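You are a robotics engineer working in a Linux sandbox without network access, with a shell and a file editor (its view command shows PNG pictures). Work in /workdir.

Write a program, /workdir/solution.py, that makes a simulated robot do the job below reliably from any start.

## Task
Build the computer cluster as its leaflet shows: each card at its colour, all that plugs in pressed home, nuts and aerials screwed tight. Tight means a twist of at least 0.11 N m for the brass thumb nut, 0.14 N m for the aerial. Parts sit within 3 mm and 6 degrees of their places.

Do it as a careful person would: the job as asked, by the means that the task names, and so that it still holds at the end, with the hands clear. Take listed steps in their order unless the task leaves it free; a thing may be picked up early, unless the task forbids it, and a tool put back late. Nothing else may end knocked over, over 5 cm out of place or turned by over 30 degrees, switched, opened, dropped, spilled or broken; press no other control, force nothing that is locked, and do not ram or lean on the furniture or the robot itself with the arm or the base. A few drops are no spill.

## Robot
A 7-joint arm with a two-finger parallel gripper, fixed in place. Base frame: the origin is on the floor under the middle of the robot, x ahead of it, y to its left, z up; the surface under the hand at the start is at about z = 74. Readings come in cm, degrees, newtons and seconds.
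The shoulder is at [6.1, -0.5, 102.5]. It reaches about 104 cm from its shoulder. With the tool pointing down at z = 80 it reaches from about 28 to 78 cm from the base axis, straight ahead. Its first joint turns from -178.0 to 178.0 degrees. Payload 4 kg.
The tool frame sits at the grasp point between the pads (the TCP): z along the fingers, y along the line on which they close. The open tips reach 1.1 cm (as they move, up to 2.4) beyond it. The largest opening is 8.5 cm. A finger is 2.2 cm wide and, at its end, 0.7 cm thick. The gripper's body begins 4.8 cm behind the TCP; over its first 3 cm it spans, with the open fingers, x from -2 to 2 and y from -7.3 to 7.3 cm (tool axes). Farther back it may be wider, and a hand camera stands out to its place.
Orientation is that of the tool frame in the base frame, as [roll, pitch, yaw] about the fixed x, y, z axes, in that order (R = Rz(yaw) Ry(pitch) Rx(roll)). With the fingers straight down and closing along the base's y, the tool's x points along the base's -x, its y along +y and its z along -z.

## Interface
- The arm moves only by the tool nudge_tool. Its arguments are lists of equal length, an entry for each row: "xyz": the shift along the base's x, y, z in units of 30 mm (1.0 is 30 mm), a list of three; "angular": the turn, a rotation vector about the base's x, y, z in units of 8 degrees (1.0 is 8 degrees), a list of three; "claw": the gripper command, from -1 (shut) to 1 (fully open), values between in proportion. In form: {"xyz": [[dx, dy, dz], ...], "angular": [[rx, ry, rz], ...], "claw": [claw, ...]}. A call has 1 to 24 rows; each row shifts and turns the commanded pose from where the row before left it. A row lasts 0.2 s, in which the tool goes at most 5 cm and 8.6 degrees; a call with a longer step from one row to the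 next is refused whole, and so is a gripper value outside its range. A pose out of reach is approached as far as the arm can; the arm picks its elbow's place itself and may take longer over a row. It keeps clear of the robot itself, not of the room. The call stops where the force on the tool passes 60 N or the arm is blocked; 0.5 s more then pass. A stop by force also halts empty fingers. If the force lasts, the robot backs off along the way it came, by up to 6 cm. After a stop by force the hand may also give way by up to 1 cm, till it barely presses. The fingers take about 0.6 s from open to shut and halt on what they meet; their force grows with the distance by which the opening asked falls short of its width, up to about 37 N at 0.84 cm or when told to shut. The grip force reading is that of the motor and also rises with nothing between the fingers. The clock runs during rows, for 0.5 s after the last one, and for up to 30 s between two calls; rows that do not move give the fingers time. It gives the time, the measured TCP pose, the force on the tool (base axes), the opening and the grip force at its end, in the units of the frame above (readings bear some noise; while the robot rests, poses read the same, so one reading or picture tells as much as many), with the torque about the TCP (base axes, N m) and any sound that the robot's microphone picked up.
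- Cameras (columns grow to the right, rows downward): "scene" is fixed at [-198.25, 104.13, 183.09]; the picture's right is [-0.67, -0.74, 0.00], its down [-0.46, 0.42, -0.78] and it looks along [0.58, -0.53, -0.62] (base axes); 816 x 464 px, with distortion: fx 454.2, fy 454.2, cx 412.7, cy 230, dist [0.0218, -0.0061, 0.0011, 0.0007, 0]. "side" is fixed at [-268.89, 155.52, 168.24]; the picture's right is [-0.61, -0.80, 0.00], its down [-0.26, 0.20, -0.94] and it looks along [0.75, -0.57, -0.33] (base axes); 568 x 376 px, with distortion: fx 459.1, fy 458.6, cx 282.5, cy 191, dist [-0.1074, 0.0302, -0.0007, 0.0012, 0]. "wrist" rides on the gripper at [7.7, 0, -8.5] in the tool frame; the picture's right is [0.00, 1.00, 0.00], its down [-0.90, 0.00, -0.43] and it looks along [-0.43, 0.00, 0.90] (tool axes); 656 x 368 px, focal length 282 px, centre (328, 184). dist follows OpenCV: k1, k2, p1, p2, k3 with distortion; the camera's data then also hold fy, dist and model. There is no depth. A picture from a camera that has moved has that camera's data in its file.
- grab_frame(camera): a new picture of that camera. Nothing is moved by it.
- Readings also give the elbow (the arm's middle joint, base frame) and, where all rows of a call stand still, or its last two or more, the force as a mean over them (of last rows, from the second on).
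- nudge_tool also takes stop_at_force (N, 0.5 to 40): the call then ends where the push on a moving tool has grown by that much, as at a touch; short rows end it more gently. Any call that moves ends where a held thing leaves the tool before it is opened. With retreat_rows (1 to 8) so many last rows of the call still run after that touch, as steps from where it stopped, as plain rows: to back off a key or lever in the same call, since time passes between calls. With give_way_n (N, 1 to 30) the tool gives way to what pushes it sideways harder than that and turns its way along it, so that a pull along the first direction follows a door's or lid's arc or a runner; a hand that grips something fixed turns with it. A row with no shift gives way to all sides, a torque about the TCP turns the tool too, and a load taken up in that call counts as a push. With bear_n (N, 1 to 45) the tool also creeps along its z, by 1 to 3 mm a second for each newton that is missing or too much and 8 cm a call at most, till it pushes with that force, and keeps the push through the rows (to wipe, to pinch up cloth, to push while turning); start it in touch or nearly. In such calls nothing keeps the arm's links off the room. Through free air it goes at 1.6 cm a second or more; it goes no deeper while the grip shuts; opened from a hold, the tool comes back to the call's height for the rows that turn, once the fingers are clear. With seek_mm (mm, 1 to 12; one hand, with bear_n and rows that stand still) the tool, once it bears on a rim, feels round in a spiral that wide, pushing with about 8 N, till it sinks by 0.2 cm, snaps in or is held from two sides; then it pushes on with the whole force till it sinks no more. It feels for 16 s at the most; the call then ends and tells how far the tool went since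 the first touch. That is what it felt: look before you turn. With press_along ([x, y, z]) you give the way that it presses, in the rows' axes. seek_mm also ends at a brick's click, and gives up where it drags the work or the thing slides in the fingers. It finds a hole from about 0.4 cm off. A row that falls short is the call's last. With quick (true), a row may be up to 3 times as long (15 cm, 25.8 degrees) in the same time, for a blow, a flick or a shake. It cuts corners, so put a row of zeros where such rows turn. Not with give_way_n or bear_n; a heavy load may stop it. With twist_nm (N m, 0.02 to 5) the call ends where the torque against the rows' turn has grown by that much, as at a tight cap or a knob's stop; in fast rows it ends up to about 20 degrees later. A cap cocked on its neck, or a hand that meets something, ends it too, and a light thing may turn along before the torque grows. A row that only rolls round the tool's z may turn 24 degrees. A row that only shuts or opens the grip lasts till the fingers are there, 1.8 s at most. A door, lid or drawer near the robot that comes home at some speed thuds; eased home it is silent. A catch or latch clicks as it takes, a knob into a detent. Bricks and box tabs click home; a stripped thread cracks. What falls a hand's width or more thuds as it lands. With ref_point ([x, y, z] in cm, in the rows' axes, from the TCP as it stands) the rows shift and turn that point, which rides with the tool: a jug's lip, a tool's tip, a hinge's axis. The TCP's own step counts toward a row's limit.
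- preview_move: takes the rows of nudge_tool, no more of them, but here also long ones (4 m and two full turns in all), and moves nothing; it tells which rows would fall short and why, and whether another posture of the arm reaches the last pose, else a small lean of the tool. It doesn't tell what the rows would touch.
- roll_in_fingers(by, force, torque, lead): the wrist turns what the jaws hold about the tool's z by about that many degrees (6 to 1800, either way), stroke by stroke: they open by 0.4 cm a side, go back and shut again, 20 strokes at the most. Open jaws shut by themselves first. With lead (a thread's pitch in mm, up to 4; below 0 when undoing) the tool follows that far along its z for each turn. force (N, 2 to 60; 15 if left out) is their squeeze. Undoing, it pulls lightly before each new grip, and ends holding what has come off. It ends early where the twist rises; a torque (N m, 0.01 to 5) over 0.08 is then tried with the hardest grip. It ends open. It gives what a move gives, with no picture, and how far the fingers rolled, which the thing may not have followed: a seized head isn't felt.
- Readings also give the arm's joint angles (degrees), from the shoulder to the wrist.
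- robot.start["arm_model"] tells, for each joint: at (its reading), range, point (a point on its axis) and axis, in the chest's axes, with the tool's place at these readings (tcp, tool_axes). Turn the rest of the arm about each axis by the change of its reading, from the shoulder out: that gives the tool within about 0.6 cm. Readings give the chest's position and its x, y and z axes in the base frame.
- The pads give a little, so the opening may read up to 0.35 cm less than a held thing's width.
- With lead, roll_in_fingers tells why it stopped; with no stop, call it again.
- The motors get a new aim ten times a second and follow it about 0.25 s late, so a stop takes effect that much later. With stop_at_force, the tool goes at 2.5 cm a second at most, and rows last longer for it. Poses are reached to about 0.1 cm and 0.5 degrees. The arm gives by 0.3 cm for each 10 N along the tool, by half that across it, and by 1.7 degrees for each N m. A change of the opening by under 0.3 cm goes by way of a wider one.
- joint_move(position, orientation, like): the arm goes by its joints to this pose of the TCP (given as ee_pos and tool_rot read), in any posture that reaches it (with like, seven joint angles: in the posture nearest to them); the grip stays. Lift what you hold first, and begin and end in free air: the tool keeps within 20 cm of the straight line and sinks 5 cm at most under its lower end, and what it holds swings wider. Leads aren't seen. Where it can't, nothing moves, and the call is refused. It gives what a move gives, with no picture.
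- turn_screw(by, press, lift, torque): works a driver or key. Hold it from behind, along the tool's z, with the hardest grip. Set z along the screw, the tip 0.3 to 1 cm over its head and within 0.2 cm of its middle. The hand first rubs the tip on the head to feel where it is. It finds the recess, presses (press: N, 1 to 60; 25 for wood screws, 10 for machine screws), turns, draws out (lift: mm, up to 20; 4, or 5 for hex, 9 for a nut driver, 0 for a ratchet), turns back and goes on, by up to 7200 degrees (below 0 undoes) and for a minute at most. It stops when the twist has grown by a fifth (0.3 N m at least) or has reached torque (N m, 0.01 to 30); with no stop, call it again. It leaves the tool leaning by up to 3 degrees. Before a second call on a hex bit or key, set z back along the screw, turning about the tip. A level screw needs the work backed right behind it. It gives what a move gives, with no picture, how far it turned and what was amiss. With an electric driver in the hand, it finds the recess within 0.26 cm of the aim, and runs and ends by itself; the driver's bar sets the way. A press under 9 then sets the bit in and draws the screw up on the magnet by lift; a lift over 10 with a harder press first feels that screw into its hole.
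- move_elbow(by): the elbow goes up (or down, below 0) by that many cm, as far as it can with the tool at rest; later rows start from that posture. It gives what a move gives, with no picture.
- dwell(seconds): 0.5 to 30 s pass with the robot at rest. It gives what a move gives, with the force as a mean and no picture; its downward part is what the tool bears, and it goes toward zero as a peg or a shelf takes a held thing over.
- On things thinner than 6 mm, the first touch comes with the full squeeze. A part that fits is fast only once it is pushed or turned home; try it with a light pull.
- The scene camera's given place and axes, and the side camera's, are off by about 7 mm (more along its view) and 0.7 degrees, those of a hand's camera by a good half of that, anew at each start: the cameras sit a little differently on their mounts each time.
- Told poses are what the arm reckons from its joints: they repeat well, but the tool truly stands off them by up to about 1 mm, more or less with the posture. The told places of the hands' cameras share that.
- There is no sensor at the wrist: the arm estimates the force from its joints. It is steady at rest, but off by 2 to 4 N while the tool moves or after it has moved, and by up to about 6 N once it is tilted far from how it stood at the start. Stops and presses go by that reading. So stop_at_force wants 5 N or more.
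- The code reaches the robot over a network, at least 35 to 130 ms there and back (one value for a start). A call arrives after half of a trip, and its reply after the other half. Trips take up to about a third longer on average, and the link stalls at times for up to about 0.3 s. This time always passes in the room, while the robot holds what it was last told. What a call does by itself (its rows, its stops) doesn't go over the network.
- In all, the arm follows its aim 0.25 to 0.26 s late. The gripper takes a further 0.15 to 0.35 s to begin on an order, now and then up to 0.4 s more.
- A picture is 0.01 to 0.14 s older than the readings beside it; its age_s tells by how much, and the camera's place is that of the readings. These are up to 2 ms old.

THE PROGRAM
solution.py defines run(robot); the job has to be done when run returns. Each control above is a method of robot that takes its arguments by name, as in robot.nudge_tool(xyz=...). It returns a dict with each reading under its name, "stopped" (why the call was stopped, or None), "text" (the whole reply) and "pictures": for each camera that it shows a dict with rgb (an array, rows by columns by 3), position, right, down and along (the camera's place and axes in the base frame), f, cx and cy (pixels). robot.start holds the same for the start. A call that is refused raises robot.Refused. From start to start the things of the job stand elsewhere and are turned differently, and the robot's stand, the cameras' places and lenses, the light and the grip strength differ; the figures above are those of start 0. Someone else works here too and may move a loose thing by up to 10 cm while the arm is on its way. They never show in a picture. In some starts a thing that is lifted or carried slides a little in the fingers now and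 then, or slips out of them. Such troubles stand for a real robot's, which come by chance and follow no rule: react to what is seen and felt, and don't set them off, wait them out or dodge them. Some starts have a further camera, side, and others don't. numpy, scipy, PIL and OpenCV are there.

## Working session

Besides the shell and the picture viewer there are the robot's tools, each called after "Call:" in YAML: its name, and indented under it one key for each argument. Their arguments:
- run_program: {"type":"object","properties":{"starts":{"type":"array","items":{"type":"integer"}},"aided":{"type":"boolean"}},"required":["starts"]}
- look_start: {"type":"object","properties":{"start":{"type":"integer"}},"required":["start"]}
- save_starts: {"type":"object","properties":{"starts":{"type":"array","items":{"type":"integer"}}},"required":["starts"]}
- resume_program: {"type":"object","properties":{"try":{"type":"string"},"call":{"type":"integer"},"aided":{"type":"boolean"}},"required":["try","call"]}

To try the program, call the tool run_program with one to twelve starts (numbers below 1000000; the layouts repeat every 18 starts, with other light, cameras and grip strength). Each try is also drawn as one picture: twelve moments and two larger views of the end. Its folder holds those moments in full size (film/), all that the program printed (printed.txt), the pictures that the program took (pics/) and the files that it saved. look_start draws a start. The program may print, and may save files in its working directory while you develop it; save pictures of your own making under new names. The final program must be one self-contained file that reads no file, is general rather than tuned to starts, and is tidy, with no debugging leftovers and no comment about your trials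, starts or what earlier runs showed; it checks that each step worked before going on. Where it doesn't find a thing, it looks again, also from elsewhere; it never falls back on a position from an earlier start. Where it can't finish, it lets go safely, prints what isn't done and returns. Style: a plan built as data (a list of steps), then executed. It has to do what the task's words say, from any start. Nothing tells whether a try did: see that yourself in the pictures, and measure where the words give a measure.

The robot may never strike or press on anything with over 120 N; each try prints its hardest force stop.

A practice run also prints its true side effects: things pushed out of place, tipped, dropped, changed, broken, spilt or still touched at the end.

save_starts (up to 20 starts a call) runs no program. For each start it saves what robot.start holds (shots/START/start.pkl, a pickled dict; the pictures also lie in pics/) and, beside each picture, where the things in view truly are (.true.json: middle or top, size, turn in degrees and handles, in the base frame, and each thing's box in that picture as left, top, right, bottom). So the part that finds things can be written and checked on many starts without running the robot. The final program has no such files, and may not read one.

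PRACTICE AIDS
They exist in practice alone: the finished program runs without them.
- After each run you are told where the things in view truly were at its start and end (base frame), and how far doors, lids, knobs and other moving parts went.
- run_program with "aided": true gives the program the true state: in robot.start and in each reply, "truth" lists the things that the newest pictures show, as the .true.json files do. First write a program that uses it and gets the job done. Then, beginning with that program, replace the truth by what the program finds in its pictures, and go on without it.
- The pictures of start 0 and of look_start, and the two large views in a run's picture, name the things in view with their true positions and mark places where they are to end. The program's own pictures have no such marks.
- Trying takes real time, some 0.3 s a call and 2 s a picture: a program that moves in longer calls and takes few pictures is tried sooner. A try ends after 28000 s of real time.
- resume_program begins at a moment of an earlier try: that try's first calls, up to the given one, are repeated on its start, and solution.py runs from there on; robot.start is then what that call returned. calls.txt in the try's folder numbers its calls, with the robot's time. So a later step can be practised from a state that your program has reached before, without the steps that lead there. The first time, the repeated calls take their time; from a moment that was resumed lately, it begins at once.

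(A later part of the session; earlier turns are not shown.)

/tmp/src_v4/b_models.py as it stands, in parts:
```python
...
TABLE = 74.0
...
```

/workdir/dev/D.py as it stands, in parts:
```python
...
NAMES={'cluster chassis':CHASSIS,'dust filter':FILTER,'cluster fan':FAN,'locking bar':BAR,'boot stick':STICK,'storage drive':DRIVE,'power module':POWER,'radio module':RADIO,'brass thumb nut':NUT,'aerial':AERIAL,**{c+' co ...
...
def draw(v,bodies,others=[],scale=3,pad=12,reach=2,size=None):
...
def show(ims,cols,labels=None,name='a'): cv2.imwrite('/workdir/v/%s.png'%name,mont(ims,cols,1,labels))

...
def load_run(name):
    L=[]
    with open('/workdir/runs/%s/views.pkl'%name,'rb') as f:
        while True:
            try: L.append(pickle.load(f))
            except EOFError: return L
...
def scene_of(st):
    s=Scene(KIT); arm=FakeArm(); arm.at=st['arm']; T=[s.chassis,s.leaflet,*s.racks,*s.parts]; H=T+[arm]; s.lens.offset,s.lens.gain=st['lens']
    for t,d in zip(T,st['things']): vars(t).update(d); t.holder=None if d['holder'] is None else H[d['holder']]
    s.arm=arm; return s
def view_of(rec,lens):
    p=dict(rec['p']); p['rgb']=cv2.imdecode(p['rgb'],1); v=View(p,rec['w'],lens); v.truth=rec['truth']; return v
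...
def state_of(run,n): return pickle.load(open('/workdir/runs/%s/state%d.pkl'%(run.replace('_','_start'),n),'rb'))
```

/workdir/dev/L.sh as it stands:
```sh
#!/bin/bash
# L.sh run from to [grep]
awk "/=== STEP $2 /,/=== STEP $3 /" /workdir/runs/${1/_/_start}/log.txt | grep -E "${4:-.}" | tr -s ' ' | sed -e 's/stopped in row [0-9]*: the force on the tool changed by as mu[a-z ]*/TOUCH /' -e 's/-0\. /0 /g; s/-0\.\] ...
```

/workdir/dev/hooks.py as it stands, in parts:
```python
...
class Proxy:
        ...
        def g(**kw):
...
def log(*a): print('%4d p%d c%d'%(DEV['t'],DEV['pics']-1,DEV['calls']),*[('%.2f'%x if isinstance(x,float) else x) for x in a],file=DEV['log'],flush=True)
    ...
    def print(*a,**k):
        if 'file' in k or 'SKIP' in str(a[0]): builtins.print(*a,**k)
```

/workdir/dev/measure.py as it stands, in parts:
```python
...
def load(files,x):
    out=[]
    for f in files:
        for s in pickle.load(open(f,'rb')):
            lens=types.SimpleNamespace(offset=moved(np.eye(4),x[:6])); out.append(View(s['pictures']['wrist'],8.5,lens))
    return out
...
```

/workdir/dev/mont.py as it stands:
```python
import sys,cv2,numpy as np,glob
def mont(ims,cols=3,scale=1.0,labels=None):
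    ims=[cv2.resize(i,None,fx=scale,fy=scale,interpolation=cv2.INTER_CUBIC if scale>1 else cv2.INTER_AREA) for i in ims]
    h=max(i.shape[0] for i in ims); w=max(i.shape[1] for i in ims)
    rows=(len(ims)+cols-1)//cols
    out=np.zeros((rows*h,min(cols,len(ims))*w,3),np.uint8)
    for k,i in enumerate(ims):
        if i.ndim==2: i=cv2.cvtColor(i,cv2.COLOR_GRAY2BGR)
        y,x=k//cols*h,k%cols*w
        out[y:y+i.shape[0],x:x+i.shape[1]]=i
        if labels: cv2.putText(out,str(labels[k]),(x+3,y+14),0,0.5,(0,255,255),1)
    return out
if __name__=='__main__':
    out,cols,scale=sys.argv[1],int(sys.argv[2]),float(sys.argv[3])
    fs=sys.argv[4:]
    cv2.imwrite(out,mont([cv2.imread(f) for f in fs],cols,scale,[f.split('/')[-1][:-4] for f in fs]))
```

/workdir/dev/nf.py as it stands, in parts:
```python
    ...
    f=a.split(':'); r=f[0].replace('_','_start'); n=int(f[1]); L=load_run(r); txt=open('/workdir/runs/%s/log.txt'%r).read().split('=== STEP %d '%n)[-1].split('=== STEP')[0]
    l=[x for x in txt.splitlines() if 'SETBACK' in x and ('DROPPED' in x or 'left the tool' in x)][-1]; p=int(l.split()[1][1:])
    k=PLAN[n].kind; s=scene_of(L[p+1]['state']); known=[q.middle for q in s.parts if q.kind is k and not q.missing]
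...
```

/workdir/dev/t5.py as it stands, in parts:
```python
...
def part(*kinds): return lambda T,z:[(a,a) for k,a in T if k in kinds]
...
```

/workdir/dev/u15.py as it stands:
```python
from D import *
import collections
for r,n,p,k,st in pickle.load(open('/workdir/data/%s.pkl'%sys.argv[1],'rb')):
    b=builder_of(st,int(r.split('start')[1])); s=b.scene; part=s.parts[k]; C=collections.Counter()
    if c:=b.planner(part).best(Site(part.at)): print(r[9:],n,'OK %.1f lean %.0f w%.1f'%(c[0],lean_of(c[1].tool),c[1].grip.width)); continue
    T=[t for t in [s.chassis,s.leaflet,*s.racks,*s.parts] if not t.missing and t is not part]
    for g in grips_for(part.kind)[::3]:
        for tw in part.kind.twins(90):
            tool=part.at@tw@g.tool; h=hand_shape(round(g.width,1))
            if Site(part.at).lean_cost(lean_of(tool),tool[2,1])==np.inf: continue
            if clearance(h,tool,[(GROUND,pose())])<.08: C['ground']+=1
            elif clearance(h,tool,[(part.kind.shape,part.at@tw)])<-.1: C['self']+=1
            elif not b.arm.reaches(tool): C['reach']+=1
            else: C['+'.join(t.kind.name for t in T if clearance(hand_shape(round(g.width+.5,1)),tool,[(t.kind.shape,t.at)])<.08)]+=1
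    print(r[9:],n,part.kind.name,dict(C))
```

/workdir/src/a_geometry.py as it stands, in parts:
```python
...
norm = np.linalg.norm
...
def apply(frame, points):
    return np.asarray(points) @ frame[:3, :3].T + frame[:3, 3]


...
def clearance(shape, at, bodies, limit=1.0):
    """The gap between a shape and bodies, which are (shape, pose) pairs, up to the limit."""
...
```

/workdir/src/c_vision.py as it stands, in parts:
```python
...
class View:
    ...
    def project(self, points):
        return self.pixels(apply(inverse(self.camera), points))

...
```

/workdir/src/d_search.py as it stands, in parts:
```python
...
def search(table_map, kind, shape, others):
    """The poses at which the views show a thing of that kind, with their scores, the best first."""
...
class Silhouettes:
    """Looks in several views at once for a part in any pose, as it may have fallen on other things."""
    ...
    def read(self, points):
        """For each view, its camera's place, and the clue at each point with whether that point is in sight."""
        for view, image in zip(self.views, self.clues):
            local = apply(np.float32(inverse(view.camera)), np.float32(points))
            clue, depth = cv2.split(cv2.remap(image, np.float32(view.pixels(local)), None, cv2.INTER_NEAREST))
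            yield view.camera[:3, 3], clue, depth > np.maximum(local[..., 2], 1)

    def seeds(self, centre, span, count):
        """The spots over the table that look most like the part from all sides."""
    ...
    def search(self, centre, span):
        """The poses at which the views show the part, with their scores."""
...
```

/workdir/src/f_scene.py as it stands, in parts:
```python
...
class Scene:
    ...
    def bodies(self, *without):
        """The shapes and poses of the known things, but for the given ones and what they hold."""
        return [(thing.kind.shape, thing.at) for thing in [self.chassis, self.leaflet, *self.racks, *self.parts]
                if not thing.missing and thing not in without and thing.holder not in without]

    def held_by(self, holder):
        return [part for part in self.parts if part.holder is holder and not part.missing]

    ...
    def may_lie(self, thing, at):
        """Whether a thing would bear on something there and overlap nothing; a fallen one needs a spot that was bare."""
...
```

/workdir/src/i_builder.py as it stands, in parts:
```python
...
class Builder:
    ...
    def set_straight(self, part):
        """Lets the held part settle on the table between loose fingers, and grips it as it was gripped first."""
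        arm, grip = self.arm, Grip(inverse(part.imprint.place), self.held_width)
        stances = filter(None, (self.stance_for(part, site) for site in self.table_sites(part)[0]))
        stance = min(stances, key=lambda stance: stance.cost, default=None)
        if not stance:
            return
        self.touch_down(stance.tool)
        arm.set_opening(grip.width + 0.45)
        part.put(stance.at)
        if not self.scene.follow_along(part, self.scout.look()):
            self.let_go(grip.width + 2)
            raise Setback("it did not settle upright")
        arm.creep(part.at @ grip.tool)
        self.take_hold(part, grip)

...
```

View /workdir/v/a.png

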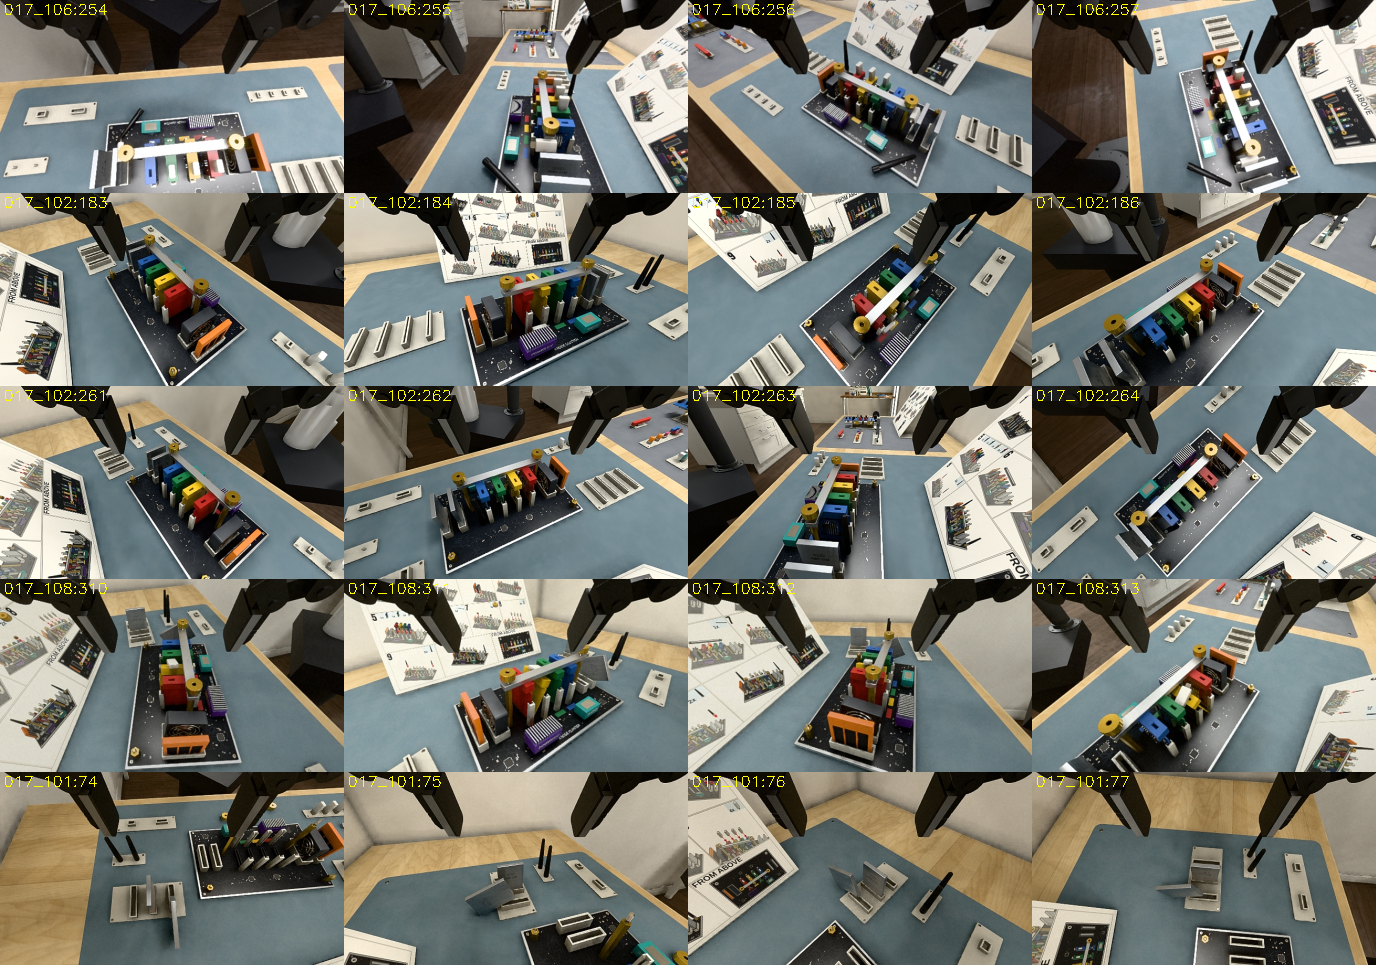

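```bash
cd /workdir/dev && cat > u14.py <<'E'
from D import *
# finder on logged views: run:first:last:partindex ...
ims=[]
for arg in sys.argv[1:]:
    r,a,b,k=arg.split(':'); a,b,k=int(a),int(b),int(k); L=load_run(r.replace('_','_start')); s=scene_of(L[a]['state']); V=[view_of(x,s.lens) for x in L[a:b+1]]; p=s.parts[k]; p.imprint=True
    s.first_clear_spots=state_of(r,0)['clear']; t=time.time(); O=s.bodies(p); S=Silhouettes(V,O,p.kind.shape)
    print(arg,p.kind.name,'centre',p.middle,[(t['centre'],t['tilt']) for v in V for t in v.truth if NAMES.get(t['name']) is p.kind][:2],'seeds',np.round(S.seeds(p.middle,25,5),1).tolist())
    F=sorted(S.search(p.middle,25),key=lambda e:-e[0])
    for sc,at in F[:3]: print('  %.2f'%sc,apply(at,p.kind.shape.middle),at[2,:3],s.may_lie(p,at),'gap %.2f h %.2f'%(clearance(p.kind.shape,at,O),apply(at,p.kind.shape.corners)[...,2].min()-TABLE))
    if F: ims+=[draw(v,[(p.kind.shape,F[0][1])],O,pad=28,size=(300,250)) for v in V[:4]]
show(ims,4)
E
python u14.py 017_106:254:257:18 017_108:310:313:13 017_101:74:77:4 017_108:54:57:3 017_104:387:390:17
```

```text
017_106:254:257:18 aerial centre [41.262 38.436 78.45 ] [] seeds [[20.5, 19.4, 74.3], [20.8, 14.8, 75.7], [26.8, 20.1, 77.4], [24.3, 16.2, 78.5], [28.9, 21.8, 81.3]]
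  0.23 [16.942 17.144 73.952] [ 0.396 -0.918 -0.001] False gap 1.00 h -0.67
  0.23 [16.945 17.142 73.954] [-0.403  0.915 -0.001] False gap 1.00 h -0.67
  0.21 [16.956 16.312 74.01 ] [ 0.856  0.517 -0.014] False gap 1.00 h -0.59
017_108:310:313:13 boot stick centre [40.21  50.119 75.685] [([41.7, 46.8, 83.2], 113), ([9.1, 54.6, 76.2], 0)] seeds [[42.2, 46.1, 83.0], [27.5, 27.2, 85.2], [25.4, 25.8, 85.8], [25.7, 27.6, 88.0], [25.0, 25.1, 84.1]]
  0.05 [26.716 27.552 85.348] [-0.477  0.816  0.327] False gap 1.00 h 10.23
  0.05 [25.566 26.565 85.371] [ 0.171  0.076 -0.982] False gap 1.00 h 9.59
  0.05 [25.703 27.066 85.789] [-0.131 -0.141 -0.981] False gap 1.00 h 9.98
017_101:74:77:4 drive centre [55.653 31.233 77.9  ] [([59.0, 34.6, 78.0], 114), ([58.5, 28.4, 78.3], 0)] seeds [[59.4, 34.9, 80.6]]
  0.25 [57.099 33.406 80.047] [-0.093 -0.618  0.781] True gap -0.20 h 1.30
  0.25 [57.101 33.385 79.971] [0.095 0.624 0.776] True gap -0.23 h 1.22
  0.24 [57.16  33.39  79.887] [-0.105  0.598 -0.795] True gap -0.28 h 1.13
017_108:54:57:3 fan centre [36.045 53.785 76.96 ] [([35.7, 53.7, 78.5], 11), ([35.7, 53.7, 78.5], 11)] seeds [[55.5, 60.6, 77.1], [36.9, 54.7, 81.6], [40.4, 55.4, 76.0], [22.9, 28.8, 78.2], [33.4, 52.2, 81.0]]
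  0.22 [41.897 54.544 75.169] [ 0.946 -0.275 -0.175] False gap -0.65 h -1.10
  0.22 [41.381 54.074 74.943] [ 0.925 -0.369  0.087] False gap -0.95 h -1.32
  0.22 [41.973 54.533 75.128] [-0.944  0.278 -0.178] False gap -0.66 h -1.16
017_104:387:390:17 aerial centre [48.635 30.752 78.45 ] [] seeds [[24.3, 16.3, 78.5], [23.6, 20.8, 78.2], [23.6, 14.5, 74.3], [27.1, 19.8, 81.0], [29.2, 21.5, 84.8]]
  0.27 [17.245 17.334 74.216] [ 0.046 -0.994  0.095] False gap 1.00 h -0.83
  0.27 [17.355 17.337 74.229] [0.058 0.994 0.094] False gap 1.00 h -0.81
  0.12 [21.599 17.517 74.774] [-0.228  0.973  0.022] False gap 1.00 h 0.07
```

View /workdir/v/a.png

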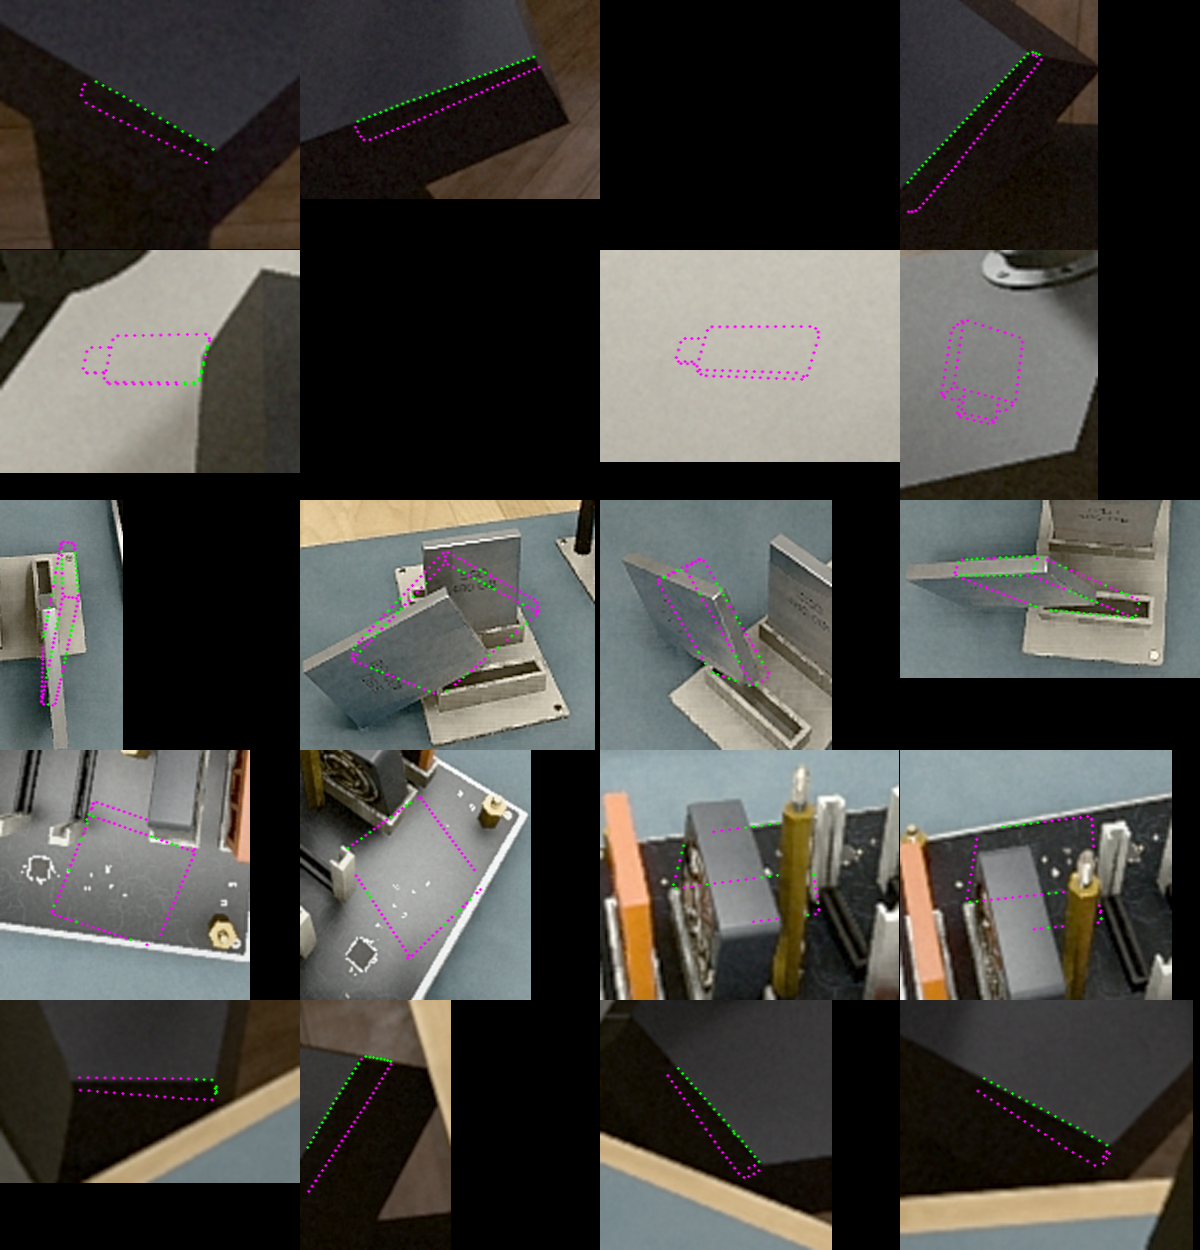

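```bash
cd /workdir/dev && cat > tally.py <<'E'
import sys,glob,re,collections
tot=collections.Counter(); bad=collections.Counter()
for f in sorted(glob.glob('/workdir/runs/%s_start*/log.txt'%sys.argv[1])):
    for blk in open(f).read().split('=== STEP ')[1:]:
        n=int(blk.split()[0]); name=blk.split(' real')[0].split(' ',1)[1].split()[-1]
        sb=[re.sub(r'.*SETBACK \S+( module| card| bar| nut| stick| filter)? ','',l)[:22] for l in blk.splitlines() if 'SETBACK' in l]
        dropped=any('DROPPED' in s or 'left' in s or 'leav' in s for s in sb) or 'held thing' in blk
        tot[name]+=dropped
        if 'SKIPPED' in blk or len(sb)>1+dropped or (len(sys.argv)>2 and sb):
            bad[name]+='SKIPPED' in blk; print(f.split('/')[3][4:],n,name,'SKIP' if 'SKIPPED' in blk else 'ok  ',' | '.join('%s x%d'%kv if kv[1]>1 else kv[0] for kv in collections.Counter(sb).items()))
print(sum(tot.values()),dict(tot)); print(sum(bad.values()),dict(bad))
E
python tally.py 017
```

```text
start100 0 module SKIP DROPPED | it cannot be put there | it could not be turned x2
start100 8 card SKIP DROPPED | no grip was found for  x3
start100 9 card SKIP DROPPED | no grip was found for  x3
start100 11 nut SKIP no grip was found for  x4
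start100 12 nut SKIP no grip was found for  x4
start100 13 stick SKIP DROPPED | no grip was found for  x2 | the boot stick was not
start101 4 drive SKIP DROPPED | the drive was not foun | no grip was found for  x2
start101 5 drive SKIP no grip was found for  x4
start101 6 card SKIP DROPPED | no grip was found for  x3
start102 1 module ok   DROPPED | it was not where it ha x2
start102 13 stick SKIP stopped in row 7: the  | no grip was found for  x3
start102 14 stick SKIP no grip was found for  x4
start102 15 stick SKIP no grip was found for  x4
start102 16 stick SKIP no grip was found for  x4
start102 17 aerial SKIP DROPPED | the aerial was not fou x2 | it found no way there;
start102 18 aerial SKIP it found no way there; x4
start103 8 card SKIP DROPPED | no grip was found for  x3
start103 10 bar SKIP DROPPED | no grip was found for  x3
start103 17 aerial SKIP DROPPED | it is not in its place | no grip was found for  x2
start103 18 aerial SKIP no grip was found for  x4
start104 0 module SKIP the power module was n x4
start104 4 drive SKIP DROPPED | it is not home x3
start104 5 drive SKIP it is not home x4
start104 17 aerial SKIP DROPPED | the aerial was not fou x3
start105 5 drive SKIP DROPPED | it is not home x3
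start105 10 bar ok   DROPPED | it cannot be put there x2
start106 8 card ok   DROPPED | it cannot be put there | it is not home
start106 16 stick SKIP DROPPED | stopped in row 5: the  | stopped in row 6: the  x2
start106 18 aerial SKIP it was not where it ha x2 | DROPPED | the aerial was not fou
start107 2 filter SKIP DROPPED | no grip was found for  x3
start107 3 fan ok   DROPPED | no grip was found for  x2
start107 7 card SKIP DROPPED | no grip was found for  x3
start107 10 bar ok   DROPPED | it cannot be put there | stopped in row 1: the 
start107 13 stick ok   DROPPED | it was not where it ha x2
start107 17 aerial SKIP it found no way there; x4
start108 3 fan SKIP DROPPED | the fan was not found | no grip was found for  x2
start108 4 drive SKIP DROPPED | stopped in row 1: the  | it was not where it ha x2
start108 5 drive SKIP stopped in row 1: the  | it was not where it ha x2 | the fingers did not cl
start108 7 card SKIP DROPPED | it is not home | it was not where it ha x2
start108 13 stick SKIP DROPPED | it found no way there; x3
start108 15 stick SKIP it found no way there; x4
start108 16 stick SKIP it found no way there; x4
84 {'module': 10, 'filter': 4, 'fan': 5, 'drive': 10, 'card': 23, 'bar': 4, 'nut': 7, 'stick': 10, 'aerial': 11}
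36 {'module': 2, 'card': 6, 'nut': 2, 'stick': 9, 'drive': 7, 'aerial': 7, 'bar': 1, 'filter': 1, 'fan': 1}
```

```bash
cd /workdir/dev && python u15.py nogrip017; cat > u17.py <<'E'
from D import *
ims=[];lab=[]
for r,n,p,k,st in pickle.load(open('/workdir/data/%s.pkl'%sys.argv[1],'rb')):
    if '%s:%d'%(r[9:],n) not in sys.argv[2:]: continue
    L=load_run(r); s=scene_of(st); part=s.parts[k]
    for q in (p,p-1): ims.append(draw(view_of(L[q],s.lens),[(part.kind.shape,part.at)],s.bodies(part),pad=50,size=(330,260))); lab.append('%s:%d'%(r[9:],n))
show(ims,4,lab)
E
python u17.py nogrip017 100:8 100:9 100:13 101:6 103:8 103:17 107:2 107:3 107:7
```

```text
100 8 green card {'ground': 21, 'self': 10, 'reach': 1, 'chassis+boot stick': 1, 'chassis': 2, 'chassis+dust filter': 1}
100 9 blue card {'ground': 31, 'self': 5, 'reach': 8}
100 11 thumb nut {'': 179, 'ground': 336, 'locking bar': 2, 'yellow card+locking bar': 3, 'reach': 6, 'chassis+yellow card+locking bar': 2, 'drive': 5, 'chassis+red card+yellow card': 1, 'chassis+drive': 1, 'chassis+red card+yellow card+locking bar': 3, 'chassis+radio module+red card+yellow card+locking bar': 1, 'chassis+radio module+drive': 1}
100 13 boot stick {'ground': 95, 'reach': 21, 'leaflet': 2}
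101 4 drive {'': 232, 'reach': 289, 'aerial': 60, 'drive rack+drive': 6, 'drive rack+aerial': 27, 'self': 90, 'aerial rack+aerial': 3, 'drive rack': 41, 'ground': 48, 'drive rack+drive+aerial': 3, 'drive+aerial': 1, 'chassis': 1, 'chassis+drive rack': 3}
101 6 red card {'self': 20, 'chassis+fan+green card': 2, 'green card': 20, 'dust filter+fan+green card': 1, 'fan+green card': 2, 'reach': 2, '': 1}
102 13 boot stick {'reach': 251, 'leaflet': 27, 'ground': 34}
103 8 green card {'ground': 28, 'reach': 2}
103 10 locking bar {}
103 17 aerial {'ground': 99}
107 2 dust filter {'chassis': 385, 'chassis+green card': 5, 'self': 17, 'ground': 11}
107 3 fan {'ground': 68, 'reach': 47}
107 7 yellow card {'ground': 4, 'self': 19, 'green card+blue card': 8, 'blue card': 5, 'reach': 5, 'card rack+green card+blue card': 1}
108 3 fan {'reach': 65, 'ground': 15, 'self': 2, 'leaflet': 29}
```

View /workdir/v/a.png

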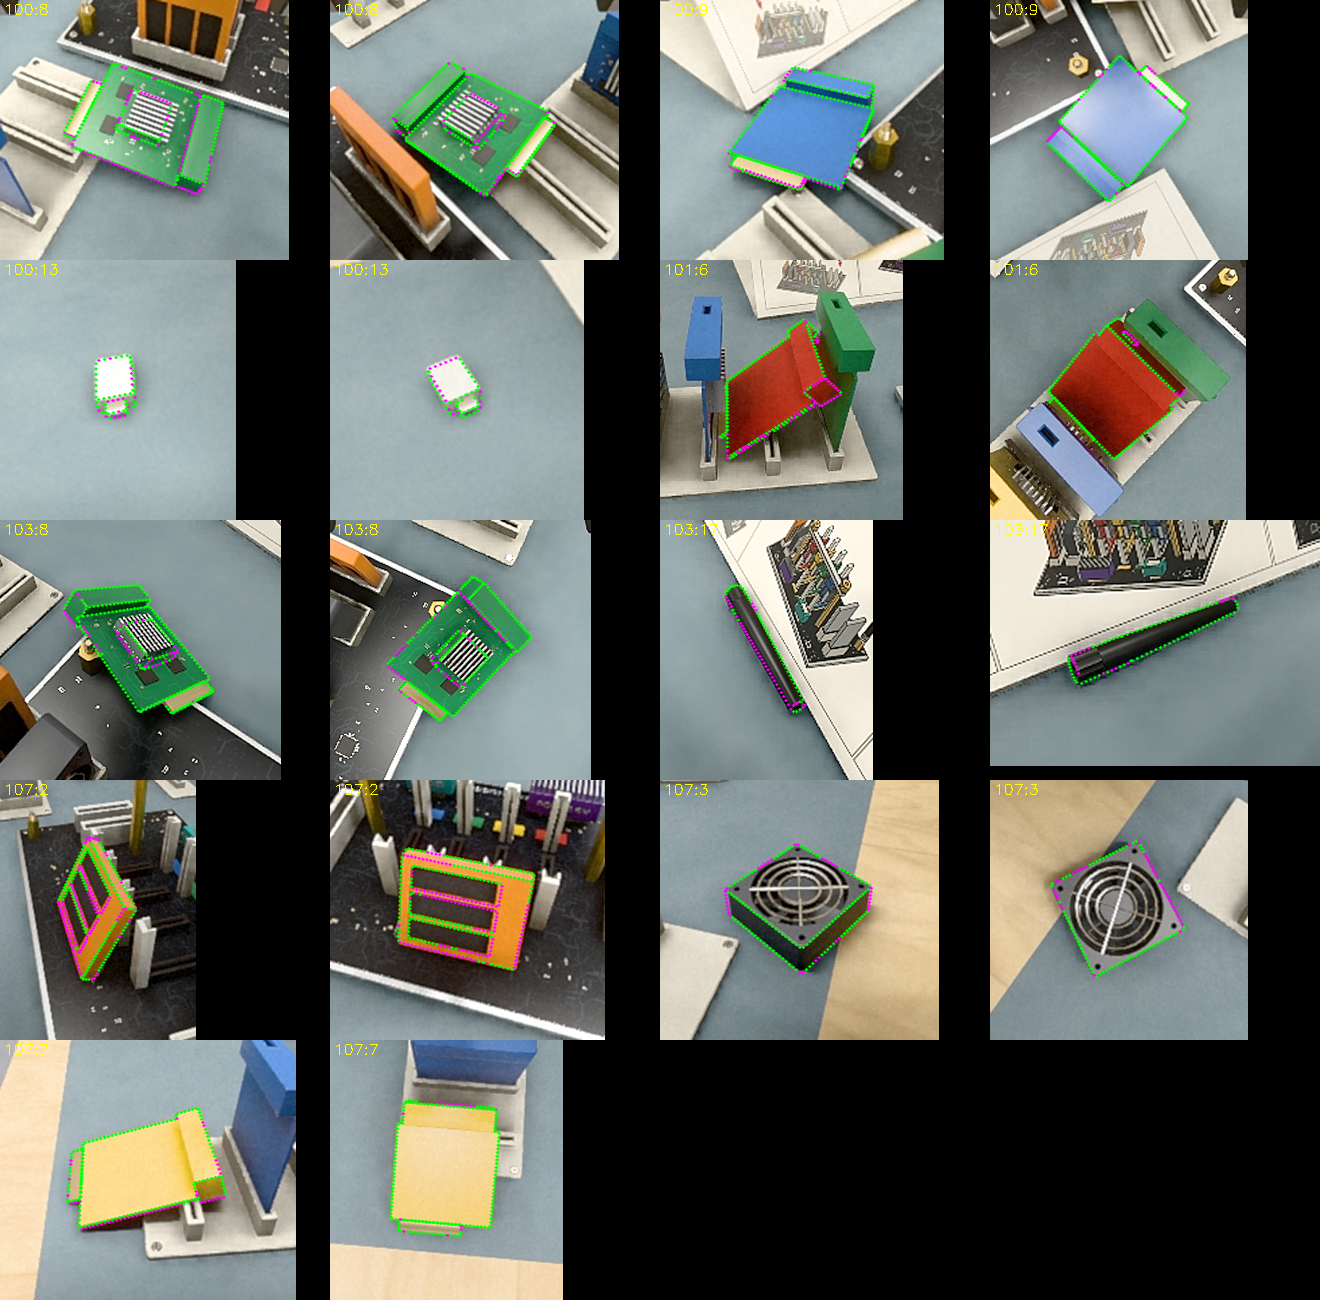

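```bash
cd /workdir/dev && cat > crop.py <<'E'
from D import *
# crop.py cols run:pics:part[:statepic]  plain crops round a part
ims=[];lab=[];C={}
cols=int(sys.argv[1])
for a in sys.argv[2:]:
    f=a.split(':'); r=f[0].replace('_','_start')
    if r not in C: C[r]=load_run(r)
    for p in f[1].split(','):
        rec=C[r][int(p)]; s=scene_of(C[r][int(f[3])]['state'] if len(f)>3 else rec['state']); v=view_of(rec,s.lens); part=s.parts[int(f[2])]
        px=v.project(apply(part.at,part.kind.shape.corners).reshape(-1,3)); lo=np.maximum(px.min(0)-12,0).astype(int); hi=(px.max(0)+12).astype(int)
        c=v.rgb[lo[1]:hi[1],lo[0]:hi[0]][::-1,::-1,::-1]; k=min(1300//cols/c.shape[1],330/c.shape[0]); ims.append(cv2.resize(c,None,fx=k,fy=k,interpolation=cv2.INTER_CUBIC)); lab.append(f[0]+':'+p)
show(ims,cols,lab)
E
python crop.py 4 017_105:158,159,160,161:5:161 017_105:151:5 017_104:14,15:0 017_100:31:0:34; grep -h "inspect drive" ../runs/017*/log.txt | grep -c "tilt90/90"; ./L.sh 017_104 0 1 | head -5
```

```text
7
 52 p13 === STEP 0 power module real 139 cpu 28 mem 258
 52 p13 reach [0. 0. 0. 0. 0. 0.]
 52 p13 === STEP 0 power module real 139 cpu 28 mem 258
 83 p15 inspect power module .23 at [74.8 5.17 75.68] [0. 0 1.] d [.1 .07 0] [0 0. 2.5] ERR [.2 .07 -.02] yaw0 tilt0/0 [.23 .22]
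 94 p19 pocket power module .02 d [0. -.02 0.] [0. .1 0] ERR [-26.21 3.19 .44] yaw7 tilt0/0
```

View /workdir/v/a.png

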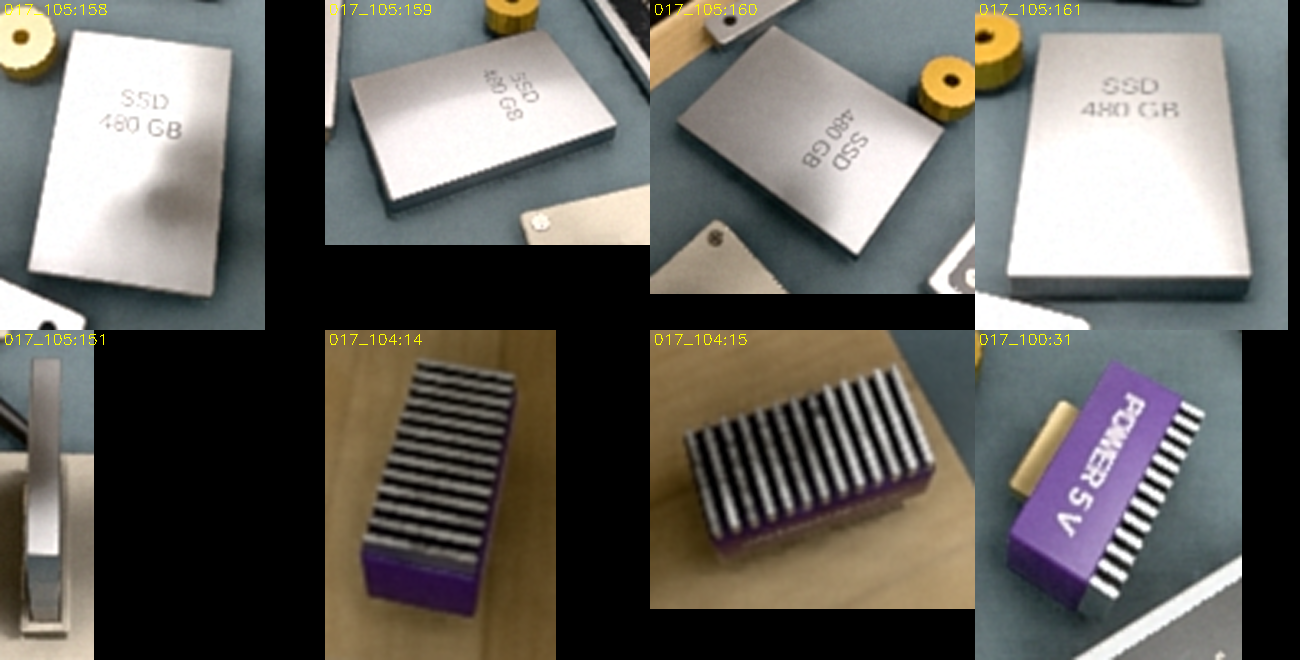

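```bash
cd /workdir/dev && cp -r ../src /tmp/src_v5 && cat > mkdrops.py <<'E'
from D import *
import re
out=[]
for f in sorted(glob.glob('/workdir/runs/%s_start*/log.txt'%sys.argv[1])):
    r=f.split('/')[3]; L=load_run(r); txt=open(f).read()
    for blk in txt.split('=== STEP ')[1:]:
        n=int(blk.split()[0]); lines=blk.splitlines()
        for i,l in enumerate(lines):
            if 'SETBACK' in l and ('DROPPED' in l or 'the held' in l or 'left the' in l):
                p=int(l.split()[1][1:])+1; N=int(sys.argv[2])
                if p+N>len(L): continue
                st=L[p]['state']; s=scene_of(st); prev=scene_of(L[p-1]['state'])
                if not prev.held_by(prev.arm): continue
                k=prev.parts.index(prev.held_by(prev.arm)[0]); part=s.parts[k]
                if not part.missing: continue
                T=[t for x in L[p:p+N+3] for t in x['truth'] or [] if NAMES.get(t['name']) is part.kind and all(norm(q.middle-t['centre'])>1 for q in s.parts if q.kind is part.kind and not q.missing)]
                truth=(np.array(T[0]['centre']),T[0]['tilt']) if T else None
                if not truth:
                    rest=lines[i+1:]; g=[j for j,x in enumerate(rest) if 'gripped' in x]
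                    if g and 'SETBACK' not in ''.join(rest[:g[0]+3]):
                        q=scene_of(L[int(rest[g[0]].split()[1][1:])]['state']).parts[k]; truth=(q.middle,np.degrees(np.arccos(min(1,q.at[2,2]))))
                st=dict(st,clear=state_of(r.replace('_start','_'),0)['clear'])
                out.append(dict(name='%s:%d'%(r.replace('_start','_'),n),k=k,state=st,views=[{**x,'state':None} for x in L[p:p+N]],truth=truth,p=p))
pickle.dump(out,open('/workdir/data/drops%s.pkl'%sys.argv[1],'wb')); print(len(out),[d['name'] for d in out if not d['truth']])
E
python mkdrops.py 017 4; grep -h "stopped in row 7: the" ../runs/017_start102/log.txt | cut -c1-200
```

```text
85 ['017_102:17', '017_104:17', '017_106:18']
 358 p57 c166 seek radio module [-0.    0.09  0.56] stopped in row 7: the force on the tool changed by as much a None None F [1.4, -0.7, -0.5] w 2.41 j7 -45.60 ERR [-0.02 -0.06  0.04] yaw-0 tilt0/1
1068 p172 c591 seek thumb nut [ 0.04  0.01 -0.02] stopped in row 7: the force on the tool changed by as much a None None F [2.1, -1.5, 3.3] w 2.12 j7 61.00 
1099 p179 c615 seek thumb nut [ 0.05 -0.05 -0.02] stopped in row 7: the force on the tool changed by as much a None None F [1.6, 0.8, 1.7] w 2.12 j7 77.60 
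1119 p182 c628   ! nudge_tool None stopped in row 7: the held thing left the tool; the commande [39.28, 37.69, 92.53] [-0.1, -0.8, 1.7] 0.00
1119 p182 c628 SETBACK boot stick stopped in row 7: the held thing left the tool; the commanded pose is now the measured one
```

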